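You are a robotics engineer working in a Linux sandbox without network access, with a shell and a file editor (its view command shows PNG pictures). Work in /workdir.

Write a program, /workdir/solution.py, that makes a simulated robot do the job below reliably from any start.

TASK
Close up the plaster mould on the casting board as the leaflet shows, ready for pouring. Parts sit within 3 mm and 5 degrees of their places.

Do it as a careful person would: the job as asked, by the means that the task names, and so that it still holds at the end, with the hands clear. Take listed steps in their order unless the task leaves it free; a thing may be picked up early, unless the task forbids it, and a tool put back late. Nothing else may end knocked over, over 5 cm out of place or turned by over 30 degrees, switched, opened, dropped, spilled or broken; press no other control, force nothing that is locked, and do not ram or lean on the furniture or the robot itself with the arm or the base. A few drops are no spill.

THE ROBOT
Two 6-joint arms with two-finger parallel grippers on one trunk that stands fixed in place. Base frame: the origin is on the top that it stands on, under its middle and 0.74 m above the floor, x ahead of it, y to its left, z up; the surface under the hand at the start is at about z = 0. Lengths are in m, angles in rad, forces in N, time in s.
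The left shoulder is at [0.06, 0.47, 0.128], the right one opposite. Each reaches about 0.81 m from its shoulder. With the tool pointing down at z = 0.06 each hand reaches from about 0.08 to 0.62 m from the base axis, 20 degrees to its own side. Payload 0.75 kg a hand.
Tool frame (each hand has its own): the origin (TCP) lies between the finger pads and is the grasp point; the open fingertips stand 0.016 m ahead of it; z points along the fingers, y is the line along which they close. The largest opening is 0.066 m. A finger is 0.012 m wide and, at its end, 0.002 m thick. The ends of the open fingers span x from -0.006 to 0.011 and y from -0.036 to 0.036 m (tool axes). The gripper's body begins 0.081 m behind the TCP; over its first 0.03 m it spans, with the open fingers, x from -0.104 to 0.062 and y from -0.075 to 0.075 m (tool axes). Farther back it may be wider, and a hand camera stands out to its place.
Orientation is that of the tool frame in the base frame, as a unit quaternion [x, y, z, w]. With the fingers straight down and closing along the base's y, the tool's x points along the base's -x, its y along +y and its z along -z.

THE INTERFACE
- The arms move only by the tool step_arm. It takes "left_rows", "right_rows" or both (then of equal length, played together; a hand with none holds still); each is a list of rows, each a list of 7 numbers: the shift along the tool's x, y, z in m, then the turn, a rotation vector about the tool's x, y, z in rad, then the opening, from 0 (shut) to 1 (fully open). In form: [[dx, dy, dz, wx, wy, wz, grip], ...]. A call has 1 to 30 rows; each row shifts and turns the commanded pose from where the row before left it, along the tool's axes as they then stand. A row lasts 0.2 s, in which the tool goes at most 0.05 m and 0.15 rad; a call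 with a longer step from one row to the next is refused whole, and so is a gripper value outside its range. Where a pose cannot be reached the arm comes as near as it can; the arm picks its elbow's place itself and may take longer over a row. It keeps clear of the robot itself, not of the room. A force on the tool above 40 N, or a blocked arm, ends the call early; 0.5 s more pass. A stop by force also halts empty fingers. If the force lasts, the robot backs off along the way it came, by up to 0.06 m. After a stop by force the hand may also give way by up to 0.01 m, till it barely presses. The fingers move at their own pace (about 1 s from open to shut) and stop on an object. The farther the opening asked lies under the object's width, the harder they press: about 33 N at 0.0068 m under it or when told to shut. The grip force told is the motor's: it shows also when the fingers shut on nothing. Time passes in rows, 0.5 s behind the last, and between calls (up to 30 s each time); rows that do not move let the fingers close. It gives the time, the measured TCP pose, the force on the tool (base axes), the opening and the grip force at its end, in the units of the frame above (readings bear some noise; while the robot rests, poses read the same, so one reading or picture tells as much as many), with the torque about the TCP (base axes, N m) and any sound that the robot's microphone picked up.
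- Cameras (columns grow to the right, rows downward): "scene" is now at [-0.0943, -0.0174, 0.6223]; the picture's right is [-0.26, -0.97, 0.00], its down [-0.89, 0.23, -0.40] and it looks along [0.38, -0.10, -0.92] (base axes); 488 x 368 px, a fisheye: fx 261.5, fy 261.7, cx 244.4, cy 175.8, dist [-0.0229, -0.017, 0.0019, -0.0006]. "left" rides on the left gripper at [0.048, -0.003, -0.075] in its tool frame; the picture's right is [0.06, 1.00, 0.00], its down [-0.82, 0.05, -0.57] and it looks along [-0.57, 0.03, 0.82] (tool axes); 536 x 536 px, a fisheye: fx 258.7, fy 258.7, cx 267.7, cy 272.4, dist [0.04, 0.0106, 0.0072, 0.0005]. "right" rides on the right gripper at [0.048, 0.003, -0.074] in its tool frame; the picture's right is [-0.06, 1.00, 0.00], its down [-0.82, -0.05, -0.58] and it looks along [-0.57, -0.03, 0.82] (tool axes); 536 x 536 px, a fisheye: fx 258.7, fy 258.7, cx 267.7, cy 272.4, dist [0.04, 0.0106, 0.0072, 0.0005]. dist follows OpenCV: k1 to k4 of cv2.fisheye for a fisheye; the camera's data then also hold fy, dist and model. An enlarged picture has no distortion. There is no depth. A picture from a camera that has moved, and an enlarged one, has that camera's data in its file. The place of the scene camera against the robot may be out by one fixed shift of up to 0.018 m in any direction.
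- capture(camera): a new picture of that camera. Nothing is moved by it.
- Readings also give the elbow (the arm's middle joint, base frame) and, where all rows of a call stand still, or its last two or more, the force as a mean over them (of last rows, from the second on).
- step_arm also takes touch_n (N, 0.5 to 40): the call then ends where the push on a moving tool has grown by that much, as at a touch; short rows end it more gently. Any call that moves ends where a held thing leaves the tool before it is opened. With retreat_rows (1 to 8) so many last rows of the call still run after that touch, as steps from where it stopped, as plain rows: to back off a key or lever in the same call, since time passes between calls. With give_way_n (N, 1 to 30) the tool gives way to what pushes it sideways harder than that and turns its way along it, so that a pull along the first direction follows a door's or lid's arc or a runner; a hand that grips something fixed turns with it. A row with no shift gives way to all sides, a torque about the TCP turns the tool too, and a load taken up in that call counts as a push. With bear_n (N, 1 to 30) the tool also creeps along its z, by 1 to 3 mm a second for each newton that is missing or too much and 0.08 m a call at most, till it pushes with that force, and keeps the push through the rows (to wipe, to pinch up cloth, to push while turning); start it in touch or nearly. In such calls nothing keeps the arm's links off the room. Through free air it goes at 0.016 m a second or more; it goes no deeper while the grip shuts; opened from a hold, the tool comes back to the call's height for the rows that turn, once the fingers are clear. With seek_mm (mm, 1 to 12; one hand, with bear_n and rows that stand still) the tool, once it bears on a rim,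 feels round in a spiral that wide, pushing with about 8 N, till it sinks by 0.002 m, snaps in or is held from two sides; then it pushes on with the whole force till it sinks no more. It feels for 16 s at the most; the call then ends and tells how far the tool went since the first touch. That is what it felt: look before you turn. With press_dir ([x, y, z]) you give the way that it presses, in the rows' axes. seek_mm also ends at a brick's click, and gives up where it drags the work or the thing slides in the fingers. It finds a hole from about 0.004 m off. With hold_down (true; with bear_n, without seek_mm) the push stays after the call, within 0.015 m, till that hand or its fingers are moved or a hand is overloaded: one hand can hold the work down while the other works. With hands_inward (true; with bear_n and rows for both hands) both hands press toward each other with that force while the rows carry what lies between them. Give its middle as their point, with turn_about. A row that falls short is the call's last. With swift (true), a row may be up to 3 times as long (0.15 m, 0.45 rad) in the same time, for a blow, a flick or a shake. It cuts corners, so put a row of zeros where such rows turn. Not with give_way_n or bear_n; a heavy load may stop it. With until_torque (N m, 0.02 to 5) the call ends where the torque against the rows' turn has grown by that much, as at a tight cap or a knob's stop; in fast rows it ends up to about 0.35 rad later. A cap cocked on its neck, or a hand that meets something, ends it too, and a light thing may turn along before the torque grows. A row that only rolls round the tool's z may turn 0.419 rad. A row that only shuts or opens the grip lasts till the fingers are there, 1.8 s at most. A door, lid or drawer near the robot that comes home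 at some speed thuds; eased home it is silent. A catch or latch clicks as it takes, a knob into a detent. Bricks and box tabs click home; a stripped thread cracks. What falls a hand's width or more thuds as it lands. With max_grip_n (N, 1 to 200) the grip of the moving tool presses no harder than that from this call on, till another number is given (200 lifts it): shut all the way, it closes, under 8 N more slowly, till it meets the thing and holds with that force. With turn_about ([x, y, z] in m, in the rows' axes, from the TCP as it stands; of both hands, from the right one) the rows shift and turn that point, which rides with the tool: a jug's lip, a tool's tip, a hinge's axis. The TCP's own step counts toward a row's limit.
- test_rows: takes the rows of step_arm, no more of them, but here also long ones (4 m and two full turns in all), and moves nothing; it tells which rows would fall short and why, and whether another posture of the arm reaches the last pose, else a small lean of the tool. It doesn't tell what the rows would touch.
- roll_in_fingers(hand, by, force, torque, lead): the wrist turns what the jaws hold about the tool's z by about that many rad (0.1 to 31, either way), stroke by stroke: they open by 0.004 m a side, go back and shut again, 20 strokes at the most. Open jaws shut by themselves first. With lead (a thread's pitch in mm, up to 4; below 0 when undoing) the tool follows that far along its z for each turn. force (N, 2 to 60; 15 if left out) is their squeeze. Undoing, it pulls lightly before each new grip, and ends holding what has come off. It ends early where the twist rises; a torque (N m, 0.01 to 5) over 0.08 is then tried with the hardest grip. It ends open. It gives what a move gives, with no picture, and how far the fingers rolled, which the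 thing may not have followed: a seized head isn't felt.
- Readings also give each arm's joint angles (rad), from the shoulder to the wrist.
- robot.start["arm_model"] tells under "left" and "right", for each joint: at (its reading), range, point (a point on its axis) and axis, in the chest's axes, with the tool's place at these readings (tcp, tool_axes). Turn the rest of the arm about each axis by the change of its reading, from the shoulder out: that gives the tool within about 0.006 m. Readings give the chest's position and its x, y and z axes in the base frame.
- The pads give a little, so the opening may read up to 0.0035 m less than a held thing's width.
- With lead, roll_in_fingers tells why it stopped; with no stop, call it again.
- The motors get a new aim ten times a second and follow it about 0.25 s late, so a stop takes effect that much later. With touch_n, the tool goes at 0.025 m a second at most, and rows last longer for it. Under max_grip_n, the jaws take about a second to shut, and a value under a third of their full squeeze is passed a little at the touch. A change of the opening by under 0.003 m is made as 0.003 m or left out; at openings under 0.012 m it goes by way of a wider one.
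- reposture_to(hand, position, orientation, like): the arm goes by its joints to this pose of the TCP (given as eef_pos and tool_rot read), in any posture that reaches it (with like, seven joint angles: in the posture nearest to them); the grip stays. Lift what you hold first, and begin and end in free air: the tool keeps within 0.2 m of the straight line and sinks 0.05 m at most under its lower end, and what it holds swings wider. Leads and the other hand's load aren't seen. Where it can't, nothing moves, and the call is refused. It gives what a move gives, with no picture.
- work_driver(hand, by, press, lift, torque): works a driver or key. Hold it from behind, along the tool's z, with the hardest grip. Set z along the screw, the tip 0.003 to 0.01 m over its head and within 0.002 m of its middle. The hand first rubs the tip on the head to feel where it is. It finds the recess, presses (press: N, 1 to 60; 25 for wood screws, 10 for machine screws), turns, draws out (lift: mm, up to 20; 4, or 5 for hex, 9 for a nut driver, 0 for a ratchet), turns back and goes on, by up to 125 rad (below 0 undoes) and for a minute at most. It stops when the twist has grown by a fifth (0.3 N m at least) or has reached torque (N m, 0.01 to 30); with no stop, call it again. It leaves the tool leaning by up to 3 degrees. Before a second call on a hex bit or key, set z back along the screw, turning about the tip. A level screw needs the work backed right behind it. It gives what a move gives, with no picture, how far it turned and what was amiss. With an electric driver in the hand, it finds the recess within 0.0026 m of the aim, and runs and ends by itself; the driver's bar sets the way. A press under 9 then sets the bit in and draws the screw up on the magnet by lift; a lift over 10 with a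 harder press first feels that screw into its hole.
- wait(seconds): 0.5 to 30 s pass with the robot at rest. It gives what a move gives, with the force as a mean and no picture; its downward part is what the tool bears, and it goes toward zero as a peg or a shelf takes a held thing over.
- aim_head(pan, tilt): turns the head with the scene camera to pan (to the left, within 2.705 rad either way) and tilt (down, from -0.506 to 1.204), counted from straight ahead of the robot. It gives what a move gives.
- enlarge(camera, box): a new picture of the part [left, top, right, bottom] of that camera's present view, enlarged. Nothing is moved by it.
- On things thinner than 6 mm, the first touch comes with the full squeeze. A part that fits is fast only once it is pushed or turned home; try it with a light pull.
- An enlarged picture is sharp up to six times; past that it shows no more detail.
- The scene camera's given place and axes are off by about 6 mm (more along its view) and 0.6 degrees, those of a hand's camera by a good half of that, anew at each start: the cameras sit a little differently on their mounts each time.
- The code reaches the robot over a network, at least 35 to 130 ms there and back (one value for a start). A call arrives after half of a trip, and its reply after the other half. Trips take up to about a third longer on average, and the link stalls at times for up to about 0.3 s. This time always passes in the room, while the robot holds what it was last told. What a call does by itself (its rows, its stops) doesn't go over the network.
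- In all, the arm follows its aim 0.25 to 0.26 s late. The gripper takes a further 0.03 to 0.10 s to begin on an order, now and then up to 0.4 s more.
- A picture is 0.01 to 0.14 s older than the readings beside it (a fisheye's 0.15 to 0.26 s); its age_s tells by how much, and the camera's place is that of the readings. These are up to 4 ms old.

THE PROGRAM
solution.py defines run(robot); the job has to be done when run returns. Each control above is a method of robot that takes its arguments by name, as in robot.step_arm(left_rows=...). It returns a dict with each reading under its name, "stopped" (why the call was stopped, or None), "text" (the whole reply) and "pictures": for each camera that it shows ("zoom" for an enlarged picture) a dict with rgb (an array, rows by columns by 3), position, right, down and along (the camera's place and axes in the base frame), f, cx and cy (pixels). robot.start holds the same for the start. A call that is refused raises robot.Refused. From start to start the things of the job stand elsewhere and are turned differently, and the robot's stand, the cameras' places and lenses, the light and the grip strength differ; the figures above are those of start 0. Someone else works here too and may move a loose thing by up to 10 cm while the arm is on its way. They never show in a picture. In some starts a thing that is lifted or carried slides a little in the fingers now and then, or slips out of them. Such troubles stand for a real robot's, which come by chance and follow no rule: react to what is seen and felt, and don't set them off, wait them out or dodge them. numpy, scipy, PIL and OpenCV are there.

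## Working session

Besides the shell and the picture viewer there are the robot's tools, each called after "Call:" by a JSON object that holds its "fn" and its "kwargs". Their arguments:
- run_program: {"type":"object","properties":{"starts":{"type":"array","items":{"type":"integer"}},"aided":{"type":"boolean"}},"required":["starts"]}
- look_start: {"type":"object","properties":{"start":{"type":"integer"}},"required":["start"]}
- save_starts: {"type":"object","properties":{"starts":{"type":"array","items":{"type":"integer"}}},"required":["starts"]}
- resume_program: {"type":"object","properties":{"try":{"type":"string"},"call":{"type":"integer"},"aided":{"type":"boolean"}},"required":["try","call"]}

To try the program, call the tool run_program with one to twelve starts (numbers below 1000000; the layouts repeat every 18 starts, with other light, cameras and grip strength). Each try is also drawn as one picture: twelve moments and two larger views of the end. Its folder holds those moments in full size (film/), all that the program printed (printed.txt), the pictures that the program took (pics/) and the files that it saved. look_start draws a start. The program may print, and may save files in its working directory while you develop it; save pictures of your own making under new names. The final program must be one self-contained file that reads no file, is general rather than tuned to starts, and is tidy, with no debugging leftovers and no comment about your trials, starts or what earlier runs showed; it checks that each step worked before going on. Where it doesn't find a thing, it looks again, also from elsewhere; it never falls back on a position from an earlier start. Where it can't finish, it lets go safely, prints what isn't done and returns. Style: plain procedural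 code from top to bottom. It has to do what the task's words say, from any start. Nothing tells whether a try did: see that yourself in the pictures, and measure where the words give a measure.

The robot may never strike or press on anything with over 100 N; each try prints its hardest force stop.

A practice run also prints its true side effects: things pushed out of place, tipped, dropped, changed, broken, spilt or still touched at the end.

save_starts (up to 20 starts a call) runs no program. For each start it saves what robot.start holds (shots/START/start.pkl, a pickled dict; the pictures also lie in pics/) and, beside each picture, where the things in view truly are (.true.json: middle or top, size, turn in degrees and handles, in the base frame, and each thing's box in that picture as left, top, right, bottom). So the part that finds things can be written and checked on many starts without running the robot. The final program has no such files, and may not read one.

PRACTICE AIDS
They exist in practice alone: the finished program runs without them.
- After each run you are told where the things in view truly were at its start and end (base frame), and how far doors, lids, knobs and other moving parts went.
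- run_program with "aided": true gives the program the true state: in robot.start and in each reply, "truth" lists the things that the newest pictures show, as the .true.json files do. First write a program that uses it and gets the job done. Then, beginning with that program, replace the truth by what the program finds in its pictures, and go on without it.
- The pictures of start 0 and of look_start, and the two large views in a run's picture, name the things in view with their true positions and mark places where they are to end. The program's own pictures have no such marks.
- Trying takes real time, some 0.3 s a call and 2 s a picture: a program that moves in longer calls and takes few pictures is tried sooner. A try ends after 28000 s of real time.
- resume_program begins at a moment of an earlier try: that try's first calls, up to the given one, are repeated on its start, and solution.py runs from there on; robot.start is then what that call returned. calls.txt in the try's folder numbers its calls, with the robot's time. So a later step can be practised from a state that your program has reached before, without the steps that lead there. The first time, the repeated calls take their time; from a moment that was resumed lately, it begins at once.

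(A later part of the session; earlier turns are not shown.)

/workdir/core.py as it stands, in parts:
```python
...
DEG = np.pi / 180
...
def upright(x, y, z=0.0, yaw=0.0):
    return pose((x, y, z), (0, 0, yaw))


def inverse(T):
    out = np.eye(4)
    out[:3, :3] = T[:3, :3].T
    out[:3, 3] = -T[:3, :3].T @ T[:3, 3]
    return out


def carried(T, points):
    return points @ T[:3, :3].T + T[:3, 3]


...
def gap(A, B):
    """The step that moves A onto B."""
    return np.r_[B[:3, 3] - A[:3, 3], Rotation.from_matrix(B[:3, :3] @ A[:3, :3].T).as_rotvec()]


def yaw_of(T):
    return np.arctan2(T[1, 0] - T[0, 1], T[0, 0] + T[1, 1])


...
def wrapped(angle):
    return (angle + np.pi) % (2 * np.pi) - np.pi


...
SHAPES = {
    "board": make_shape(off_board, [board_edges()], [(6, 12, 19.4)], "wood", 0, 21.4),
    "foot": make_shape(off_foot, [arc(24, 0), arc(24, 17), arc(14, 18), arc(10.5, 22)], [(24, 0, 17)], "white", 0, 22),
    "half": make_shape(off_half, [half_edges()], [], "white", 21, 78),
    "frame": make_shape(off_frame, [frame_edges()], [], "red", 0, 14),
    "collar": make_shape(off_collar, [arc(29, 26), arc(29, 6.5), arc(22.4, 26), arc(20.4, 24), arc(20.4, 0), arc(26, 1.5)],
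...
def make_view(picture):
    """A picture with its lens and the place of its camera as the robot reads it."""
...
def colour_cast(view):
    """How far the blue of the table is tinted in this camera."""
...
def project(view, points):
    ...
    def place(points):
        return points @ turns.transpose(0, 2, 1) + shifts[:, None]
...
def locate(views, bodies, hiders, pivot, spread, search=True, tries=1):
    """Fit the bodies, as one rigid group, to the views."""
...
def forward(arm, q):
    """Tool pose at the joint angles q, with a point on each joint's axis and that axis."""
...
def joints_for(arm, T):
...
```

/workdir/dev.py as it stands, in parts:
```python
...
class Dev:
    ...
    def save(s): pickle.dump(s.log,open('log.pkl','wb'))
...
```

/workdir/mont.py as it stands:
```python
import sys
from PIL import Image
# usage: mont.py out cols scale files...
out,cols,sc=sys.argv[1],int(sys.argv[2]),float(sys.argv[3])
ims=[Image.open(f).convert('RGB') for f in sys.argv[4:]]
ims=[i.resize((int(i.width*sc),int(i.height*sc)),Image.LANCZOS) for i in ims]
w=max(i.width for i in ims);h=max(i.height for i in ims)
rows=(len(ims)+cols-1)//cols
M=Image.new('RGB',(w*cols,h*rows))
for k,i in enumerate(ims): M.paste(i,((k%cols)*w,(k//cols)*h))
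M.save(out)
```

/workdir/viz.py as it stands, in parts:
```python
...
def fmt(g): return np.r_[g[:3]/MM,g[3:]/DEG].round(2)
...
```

```bash
cd /workdir && python3 - <<'E'
import pickle
from PIL import Image
L=pickle.load(open('runs/010_start10/log.pkl','rb'))
Image.fromarray(L[0]['pic']['rgb']).resize((976,736),Image.LANCZOS).save('tmp/a.png')
E
python3 mont.py tmp/b.png 2 1 runs/011_start4/film/02_*.png runs/011_start22/film/00_*.png; ls runs/011_start4/film; cat geo.py | head -80
```

```text
00_0s.png
01_22s.png
02_47s.png
03_67s.png
04_88s.png
05_110s.png
06_144s.png
07_179s.png
08_224s.png
09_276s.png
10_360s.png
11_425s.png
# parametric shapes + edge fit, used to measure the parts (mm)
from dev import *
import cv2
from PIL import Image
def line(a,b,step=2.0):
    a,b=np.array(a,float),np.array(b,float); n=max(1,int(round(np.linalg.norm(b-a)/step)))
    t=(np.arange(n)+.5)/n
    return np.c_[a+t[:,None]*(b-a),np.tile((b-a)/np.linalg.norm(b-a),(n,1))]
def L_(a,b,n):
    a,b=np.array(a,float),np.array(b,float); t=(np.arange(n)+.5)/n
    return np.c_[a+t[:,None]*(b-a),np.tile((b-a)/np.linalg.norm(b-a),(n,1))]
def arc(r,z,n=60,a0=0,a1=2*np.pi,c=(0,0)):
    a=a0+(np.arange(n)+.5)/n*(a1-a0)
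    return np.c_[c[0]+r*np.cos(a),c[1]+r*np.sin(a),np.full(n,z),-np.sin(a),np.cos(a),0*a]
def rect(x0,x1,y0,y1,z,nx,ny): return np.vstack([L_((x0,y0,z),(x1,y0,z),nx),L_((x0,y1,z),(x1,y1,z),nx),L_((x0,y0,z),(x0,y1,z),ny),L_((x1,y0,z),(x1,y1,z),ny)])
def boxe(x0,x1,y0,y1,z0,z1,nx,ny,nz): return np.vstack([rect(x0,x1,y0,y1,z0,nx,ny),rect(x0,x1,y0,y1,z1,nx,ny)]+[L_((x,y,z0),(x,y,z1),nz) for x in(x0,x1) for y in(y0,y1)])
def sil(r,z0,z1,C,n=8,c=(0,0)):
    d=np.hypot(C[0]-c[0],C[1]-c[1]); b=np.arctan2(C[1]-c[1],C[0]-c[0]); a=np.arccos(min(1,r/d))
    return np.vstack([L_((c[0]+r*np.cos(b+s*a),c[1]+r*np.sin(b+s*a),z0),(c[0]+r*np.cos(b+s*a),c[1]+r*np.sin(b+s*a),z1),n) for s in(1,-1)])
def box(p,lo,hi): return np.maximum(np.array(lo)-p,p-np.array(hi)).max(-1)
def rev(p,zo,ro,zi=None,ri=None):
    r=np.hypot(p[...,0],p[...,1]); z=p[...,2]
    d=np.maximum(np.maximum(zo[0]-z,z-zo[-1]),r-np.interp(z,zo,ro))
    return d if zi is None else np.maximum(d,np.interp(z,zi,ri)-r)
def board(g,C):
    # x along the rails
    E=[boxe(-g['L'],g['L'],-g['W'],g['W'],0,g['H'],60,40,4)]
    z0=g['H'];z1=z0+g['rh']
    for s in(1,-1):
        prof=[(g['ri'],z0),(g['ri'],z1-g['cv']),(g['ri']+g['ch'],z1),(g['ro'],z1),(g['ro'],z0)]
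        E+=[L_((-g['rl'],s*y,z),(g['rl'],s*y,z),40) for y,z in prof]
        for x in(-g['rl'],g['rl']): E+=[L_((x,s*prof[i][0],prof[i][1]),(x,s*prof[(i+1)%5][0],prof[(i+1)%5][1]),3) for i in range(5)]
        E+=[L_((s*g['L'],y,g['tz']),(s*g['tl'],y,g['tz']),6) for y in(-g['tw'],g['tw'])]+[L_((s*g['tl'],-g['tw'],g['tz']),(s*g['tl'],g['tw'],g['tz']),8)]
    E+=[arc(g['pr'],z0,20),arc(g['pr'],z0+g['ph']-g['pc'],20),arc(g['pt'],z0+g['ph'],20),sil(g['pr'],z0,z0+g['ph']-g['pc'],C,5)]
    def sd(p):
        q=np.abs(p); q[...,2]=p[...,2]
        rail=np.maximum(box(q,(-1e3,g['ri'],0),(g['rl'],g['ro'],z1)),((q[...,2]-z1)*g['ch']-(q[...,1]-g['ri']-g['ch'])*g['cv'])/np.hypot(g['ch'],g['cv']))
        return np.minimum(np.minimum(box(q,(-1e3,-1e3,0),(g['L'],g['W'],z0)),rail),rev(p,[0,z0+g['ph']-g['pc'],z0+g['ph']],[g['pr'],g['pr'],g['pt']]))
    return np.vstack(E),sd
def half(g,C):
    t,w,H=g['t'],44,g['H']; E=[]
    prof=[(g['ru'],0),(g['ru'],g['zu']),(g['r0'],g['zu']),(g['r1'],g['z1']),(g['r2'],H-g['d']),(g['rr'],H-g['d']),(g['rr'],H)]
    for s in(1,-1):
        E+=[L_((0,s*w,0),(0,s*w,H),30),L_((t,s*w,0),(t,s*w,H),30),L_((0,s*w,H),(t,s*w,H),14),L_((0,s*w,0),(t,s*w,0),14),L_((0,s*w,H),(0,s*g['rr'],H),7),L_((0,s*w,0),(0,s*g['ru'],0),7)]
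        E+=[L_((0,s*prof[i][0],prof[i][1]),(0,s*prof[i+1][0],prof[i+1][1]),n) for i,n in enumerate((7,3,4,15,1,3))]
    E+=[L_((t,-w,H),(t,w,H),35),boxe(t,g['lt'],-g['lw'],g['lw'],g['lz'],g['lh'],2,30,15)]
    E+=[arc(r,z,30,-np.pi/2,np.pi/2) for r,z in (prof[0],prof[2],prof[4],prof[5],prof[6])]
    zi=[z+1e-3*i for i,(r,z) in enumerate(prof)]; ri=[r for r,z in prof]
    def sd(p): return np.maximum(np.minimum(box(p,(0,-w,0),(t,w,H)),box(p,(0,-g['lw'],g['lz']),(g['lt'],g['lw'],g['lh']))),np.interp(p[...,2],zi,ri)-np.hypot(p[...,0],p[...,1]))
    return np.vstack(E),sd
def frame(g,C):
    a,b,H,ia,ib,c,cv=g['a'],g['b'],14,g['ia'],g['ib'],g['c'],g['cv']
    E=[boxe(-a,a,-b,b,0,H,35,40,4),rect(-ia-c,ia+c,-ib-c,ib+c,H,30,35),rect(-ia,ia,-ib,ib,H-cv,30,35),rect(-ia,ia,-ib,ib,g['cb'],30,35)]
    E+=[boxe(min(s*a,s*76),max(s*a,s*76),-g['hw'],g['hw'],g['h0'],g['h1'],12,9,4) for s in(1,-1)]
    def sd(p):
        q=np.abs(p); q[...,2]=p[...,2]; k=np.interp(p[...,2],[0,g['cb'],H-cv,H],[c,0,0,c])
        return np.minimum(np.maximum(box(q,(-1e3,-1e3,0),(a,b,H)),np.minimum(ia+k-q[...,0],ib+k-q[...,1])),box(q,(a-2,-1e3,g['h0']),(76,g['hw'],g['h1'])))
    return np.vstack(E),sd
def foot(g,C):
    return np.vstack([arc(24,g['z0']),arc(24,g['z1']),arc(g['rb'],g['z2'],40),arc(g['rt'],22,40),sil(24,0,g['z1'],C)]),lambda p:rev(p,[0,g['z1'],g['z2'],g['z2']+.01,22],[24,24,23,g['rb'],g['rt']])
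def collar(g,C):
    return np.vstack([arc(29,26),arc(29,g['zs']),arc(g['rs'],g['zc']),arc(g['rc'],26),arc(g['ri'],g['zi']),arc(g['ri'],0),sil(29,g['zs'],26,C),sil(g['rs'],g['zc'],g['zs'],C,3)]),lambda p:rev(p,[0,g['zc'],g['zs'],g['zs']+.01,26],[g['rs']-2,g['rs'],g['rs'],29,29],[0,g['zi'],26],[g['ri'],g['ri'],g['rc']])
def sieve(g,C):
    return np.vstack([arc(27,34),arc(g['ri'],34),arc(27,g['zs']),arc(g['rm'],g['zm']),sil(27,g['zs'],34,C)]),lambda p:rev(p,[0,g['zs'],g['zs']+.01,34],[19,19,27,27],[0,g['zm'],g['zm']+.01,34],[0,0,g['ri'],g['ri']])
def visible(P,C,sd):
    d=C-P; d/=np.linalg.norm(d,axis=1)[:,None]; t=np.r_[np.arange(1,12,.7),np.arange(12,110,1.5)]
    return (sd(P[:,None]+t[:,None]*d[:,None])>-0.02).all(1)
def uvn(p,X,E):
    Pc=E[:,:3]@X[:3,:3].T+X[:3,3]; uv=proj_cam(p,Pc); t=proj_cam(p,Pc+0.1*E[:,3:]@X[:3,:3].T)-uv
    t/=np.linalg.norm(t,axis=1)[:,None]+1e-12; return uv,np.c_[-t[:,1],t[:,0]]
def search(img,uv,n,L):
    st=max(.5,L/20); s=np.arange(-L-2*st,L+2.01*st,st); t=np.c_[n[:,1],-n[:,0]]
    pr=sum(cv2.remap(img,(uv[:,None]+s[:,None]*n[:,None]+k*t[:,None]).astype('f4'),None,cv2.INTER_LINEAR,borderMode=cv2.BORDER_REPLICATE) for k in(-2,0,2))/3
    g=np.linalg.norm(pr[:,2:]-pr[:,:-2],axis=2)/(2*st); s=s[1:-1]
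    m=g[:,1:-1]; pk=(m>=g[:,:-2])&(m>g[:,2:])&(m>1.5)
    sc=pk*np.sqrt(m)*np.exp(-.5*(s[1:-1]/(L*.6))**2); j=sc.argmax(1); i=np.arange(len(j))
    a,b,c=g[i,j],g[i,j+1],g[i,j+2]
    return s[j+1]+st*np.clip(.5*(a-c)/(a-2*b+c-1e-9),-1,1),np.minimum(b/10,1)*(sc[i,j]>0)
def bump(X,x):
    D=np.eye(4); D[:3,:3]=Rot.from_rotvec(x[3:]).as_matrix(); D[:3,3]=x[:3]; return X@D
```

View /workdir/tmp/a.png

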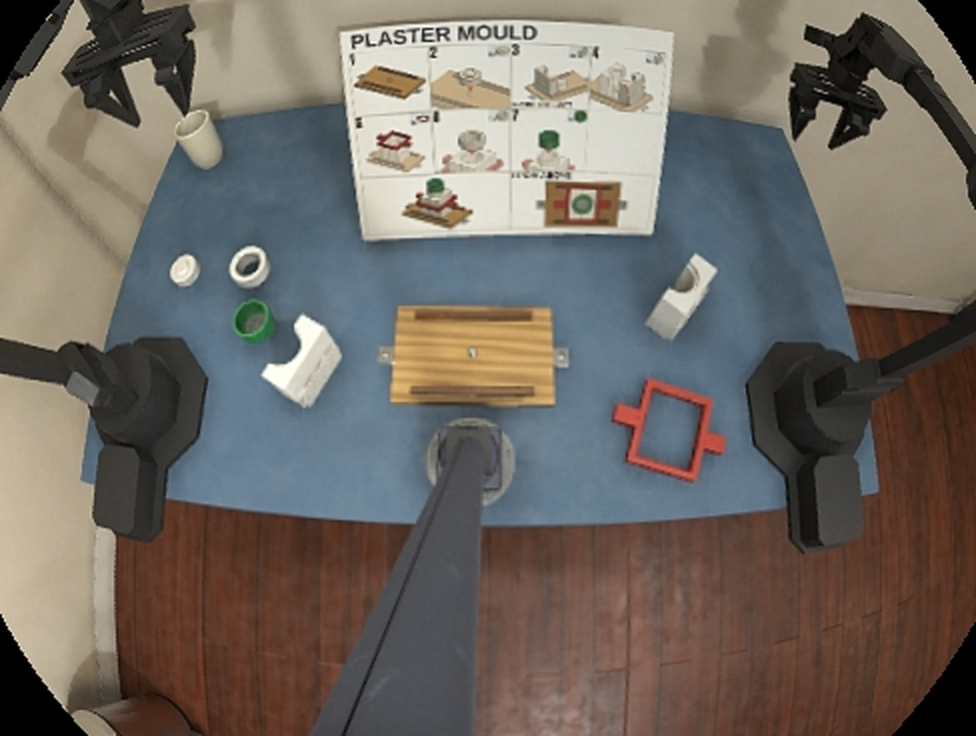

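View /workdir/runs/011_start4/film.png

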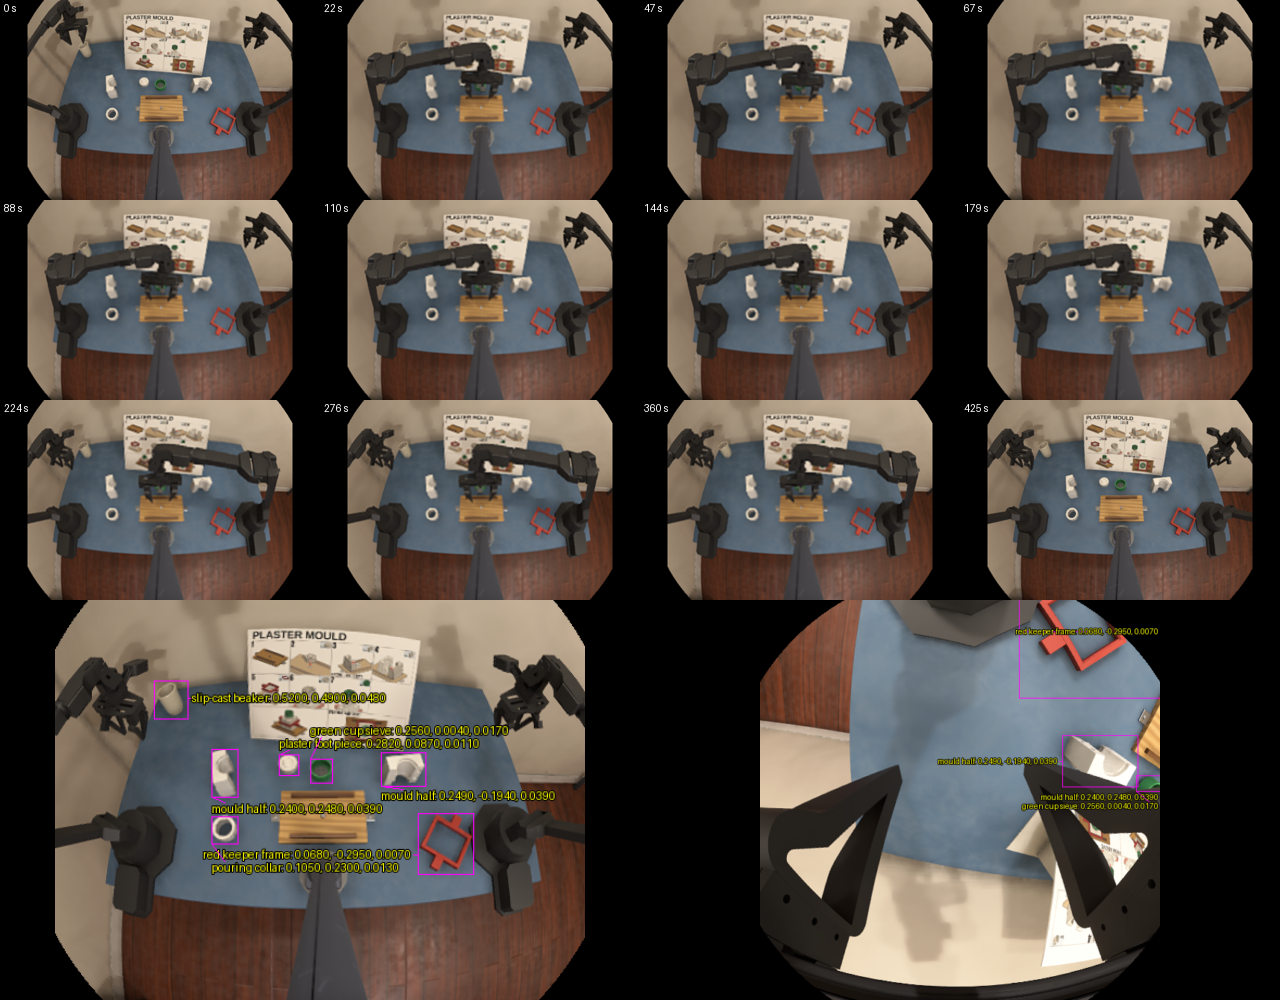

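```bash
cd /workdir && python3 - <<'E'
from viz import *
import pickle
from scipy.optimize import least_squares
L=pickle.load(open('runs/010_start10/log.pkl','rb'))
full=make_view(L[0]['pic']); v=make_view(L[1]['pic']); v.cast=colour_cast(full)
f=locate([v],[(SHAPES['board'],upright(.14,0))],[],v.place[:3,3],[.012,.012,.01,.01,.01,.01],tries=2)
full.place=inverse(f.motion)@v.place
t=[t for t in L[-1]['truth'] if 'leaflet' in t['name']]
print(t)
T=upright(.419,-.044,0,3*DEG)
for px,z in (((340,27),.265),((673,31),.265),((653,235),0),((363,240),0)):
    px=(np.array(px)+.5)/2-.5
    r=least_squares(lambda x:project(full,carried(T,np.r_[x,z]))-px,[0,0]); print(r.x)
for px,z in (((430,465),.0),((515,465),.0),((472,418),0.0),((472,505),0),((205,375),.02),((170,340),.02),((200,408),.02),((750,390),.02),((780,345),.02),((755,420),.02),((100,530),.05),((160,535),.05),((85,490),0),((875,490),0),((785,130),0),((190,125),0)):
    px=(np.array(px)+.5)/2-.5
    r=least_squares(lambda x:project(full,np.r_[x,z])-px,[0,0]); print(px,r.x)
print(full.place, full.read)
E
ls tmp pics | head -60
```

```text
[{'name': 'plaster mould leaflet', 'centre': [0.419, -0.044, 0.133], 'size': [0.42, 0.193, 0.265], 'yaw': -87.0, 'tilt': 0, 'foot_top_z': [0.0, 0.265]}]
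[0.074 0.214]
[ 0.0619 -0.2129]
[-0.0932 -0.2134]
[-0.0881  0.214 ]
[214.75 232.25] [0.0009 0.0504]
[257.25 232.25] [ 0.0023 -0.0513]
[235.75 208.75] [0.0602 0.001 ]
[235.75 252.25] [-0.0464 -0.0006]
[102.25 187.25] [0.1017 0.3656]
[ 84.75 169.75] [0.153  0.4417]
[ 99.75 203.75] [0.0551 0.3647]
[374.75 194.75] [ 0.0886 -0.365 ]
[389.75 172.25] [ 0.154  -0.4288]
[377.25 209.75] [ 0.0474 -0.3666]
[ 49.75 264.75] [-0.1343  0.4998]
[ 79.75 267.25] [-0.1214  0.3879]
[ 42.25 244.75] [-0.0826  0.5876]
[437.25 244.75] [-0.067 -0.593]
[392.25  64.75] [ 0.6314 -0.6082]
[94.75 62.25] [0.6321 0.5868]
[[ 0.0078 -0.9295  0.3688 -0.099 ]
 [-0.9999 -0.0096 -0.0029 -0.0175]
 [ 0.0062 -0.3687 -0.9295  0.6199]
 [ 0.      0.      0.      1.    ]] [[ 0.0004 -0.9321  0.3621 -0.0954]
 [-1.     -0.0004  0.0002  0.0001]
 [-0.     -0.3621 -0.9321  0.6199]
 [ 0.      0.      0.      1.    ]]
pics:

tmp:
a.png
b.png
cal_010_start10.pkl
cal_010_start32.pkl
o2.txt
s00.png
s01.png
s02.png
s03.png
s04.png
s05.png
s06.png
s07.png
s08.png
s09.png
s10.png
s11.png
s12.png
s13.png
s14.png
s15.png
s16.png
s17.png
```

```bash
cd /workdir && python3 - <<'E'
from viz import *
import pickle
O=pickle.load(open('tmp/cal_010_start10.pkl','rb'))
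for h,sg in (('left',1),('right',-1)):
    arm=SimpleNamespace(side=sg,shoulder=np.array([.06,sg*.47,.128]))
    D=[o for o in O if o['h']==h]; E=[]
    for o in D:
        a=np.array(o['q'])[[0,1,3,4,5,6]]*[-sg,1,1,-sg,1,-sg]
        E.append(gap(forward(arm,a)[0],o['tool']))
    print(joints_for(arm,o['tool']),a); print(fmt(np.mean(E,0)),fmt(np.std(E,0)))
    M=[inverse(o['tool'])@o['read'] for o in D]; print(fmt(np.std([gap(M[0],m) for m in M],0)))
    Rd=np.diag([-1.,1,-1]); print([round(float(wrapped(yaw_of(o['tool'][:3,:3]@Rd)-(joints_for(arm,o['tool'])@[1,0,0,0,0,-1]))),2) for o in D[:20]])
for s in range(0,18,3):
    st=pickle.load(open(f'shots/{s}/start.pkl','rb')); print(st['arm_model']['right']['point'][1],st['chest position'],st['head pan, tilt'],st['left_width'],list(st['pictures']))
E
sed -n 1,12p runs/011_start22/calls.txt | cut -c1-300
```

```text
[-0.9215 -0.2356  2.2308 -0.8156  0.9096  1.5836] [-0.922 -0.234  2.229 -0.813  0.909  1.583]
[-0.22  0.36  0.01 -0.01  0.01  0.04] [0.28 0.2  0.31 0.07 0.06 0.07]
[0.41 0.37 0.18 0.05 0.06 0.04]
[0.01, 0.06, 0.07, 0.15, 0.05, 0.0, 0.16, 0.09, 0.03, 0.03, 0.03, 0.03, 0.03, 0.03, 0.03, 0.02, 0.03, 0.13, -0.01, -0.01]
[ 0.9302 -0.4437  2.3803  0.3803  1.3045  0.4689] [ 0.93  -0.442  2.379  0.38   1.304  0.468]
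[-0.12 -0.38 -0.03 -0.    0.01 -0.06] [0.27 0.22 0.34 0.06 0.07 0.07]
[0.34 0.33 0.16 0.04 0.05 0.05]
[-0.02, -0.24, -0.3, -0.07, -0.12, -0.21, -0.0, -0.12, -0.23, -0.24, -0.24, -0.25, -0.24, -0.23, -0.23, -0.05, 0.04, -0.09, -0.03, -0.04]
[0.06, -0.47, 0.0] [-0.0, -0.0002, 0.1281] [-0.258, 1.164] 0.066 ['scene', 'right', 'left']
[0.06, -0.47, 0.0] [-0.0001, -0.0001, 0.1278] [0.351, 1.183] 0.0659 ['scene', 'right', 'left']
[0.06, -0.47, 0.0] [-0.0001, 0.0002, 0.1279] [-0.056, 1.201] 0.066 ['scene', 'right', 'left']
[0.06, -0.47, 0.0] [0.0, -0.0, 0.128] [-0.342, 1.201] 0.0659 ['scene', 'right', 'left']
[0.06, -0.47, 0.0] [-0.0001, 0.0002, 0.1279] [0.002, 1.201] 0.0659 ['scene', 'right', 'left']
[0.06, -0.47, 0.0] [0.0001, 0.0001, 0.128] [0.047, 1.201] 0.066 ['scene', 'right', 'left']
1 2.0 s step_arm
2 4.2 s step_arm
3 6.1 s step_arm
4 7.1 s step_arm
5 8.0 s step_arm
6 8.8 s step_arm
7 9.6 s step_arm
8 10.4 s step_arm
9 11.2 s step_arm
10 12.1 s step_arm
11 12.9 s step_arm
12 13.7 s step_arm
```

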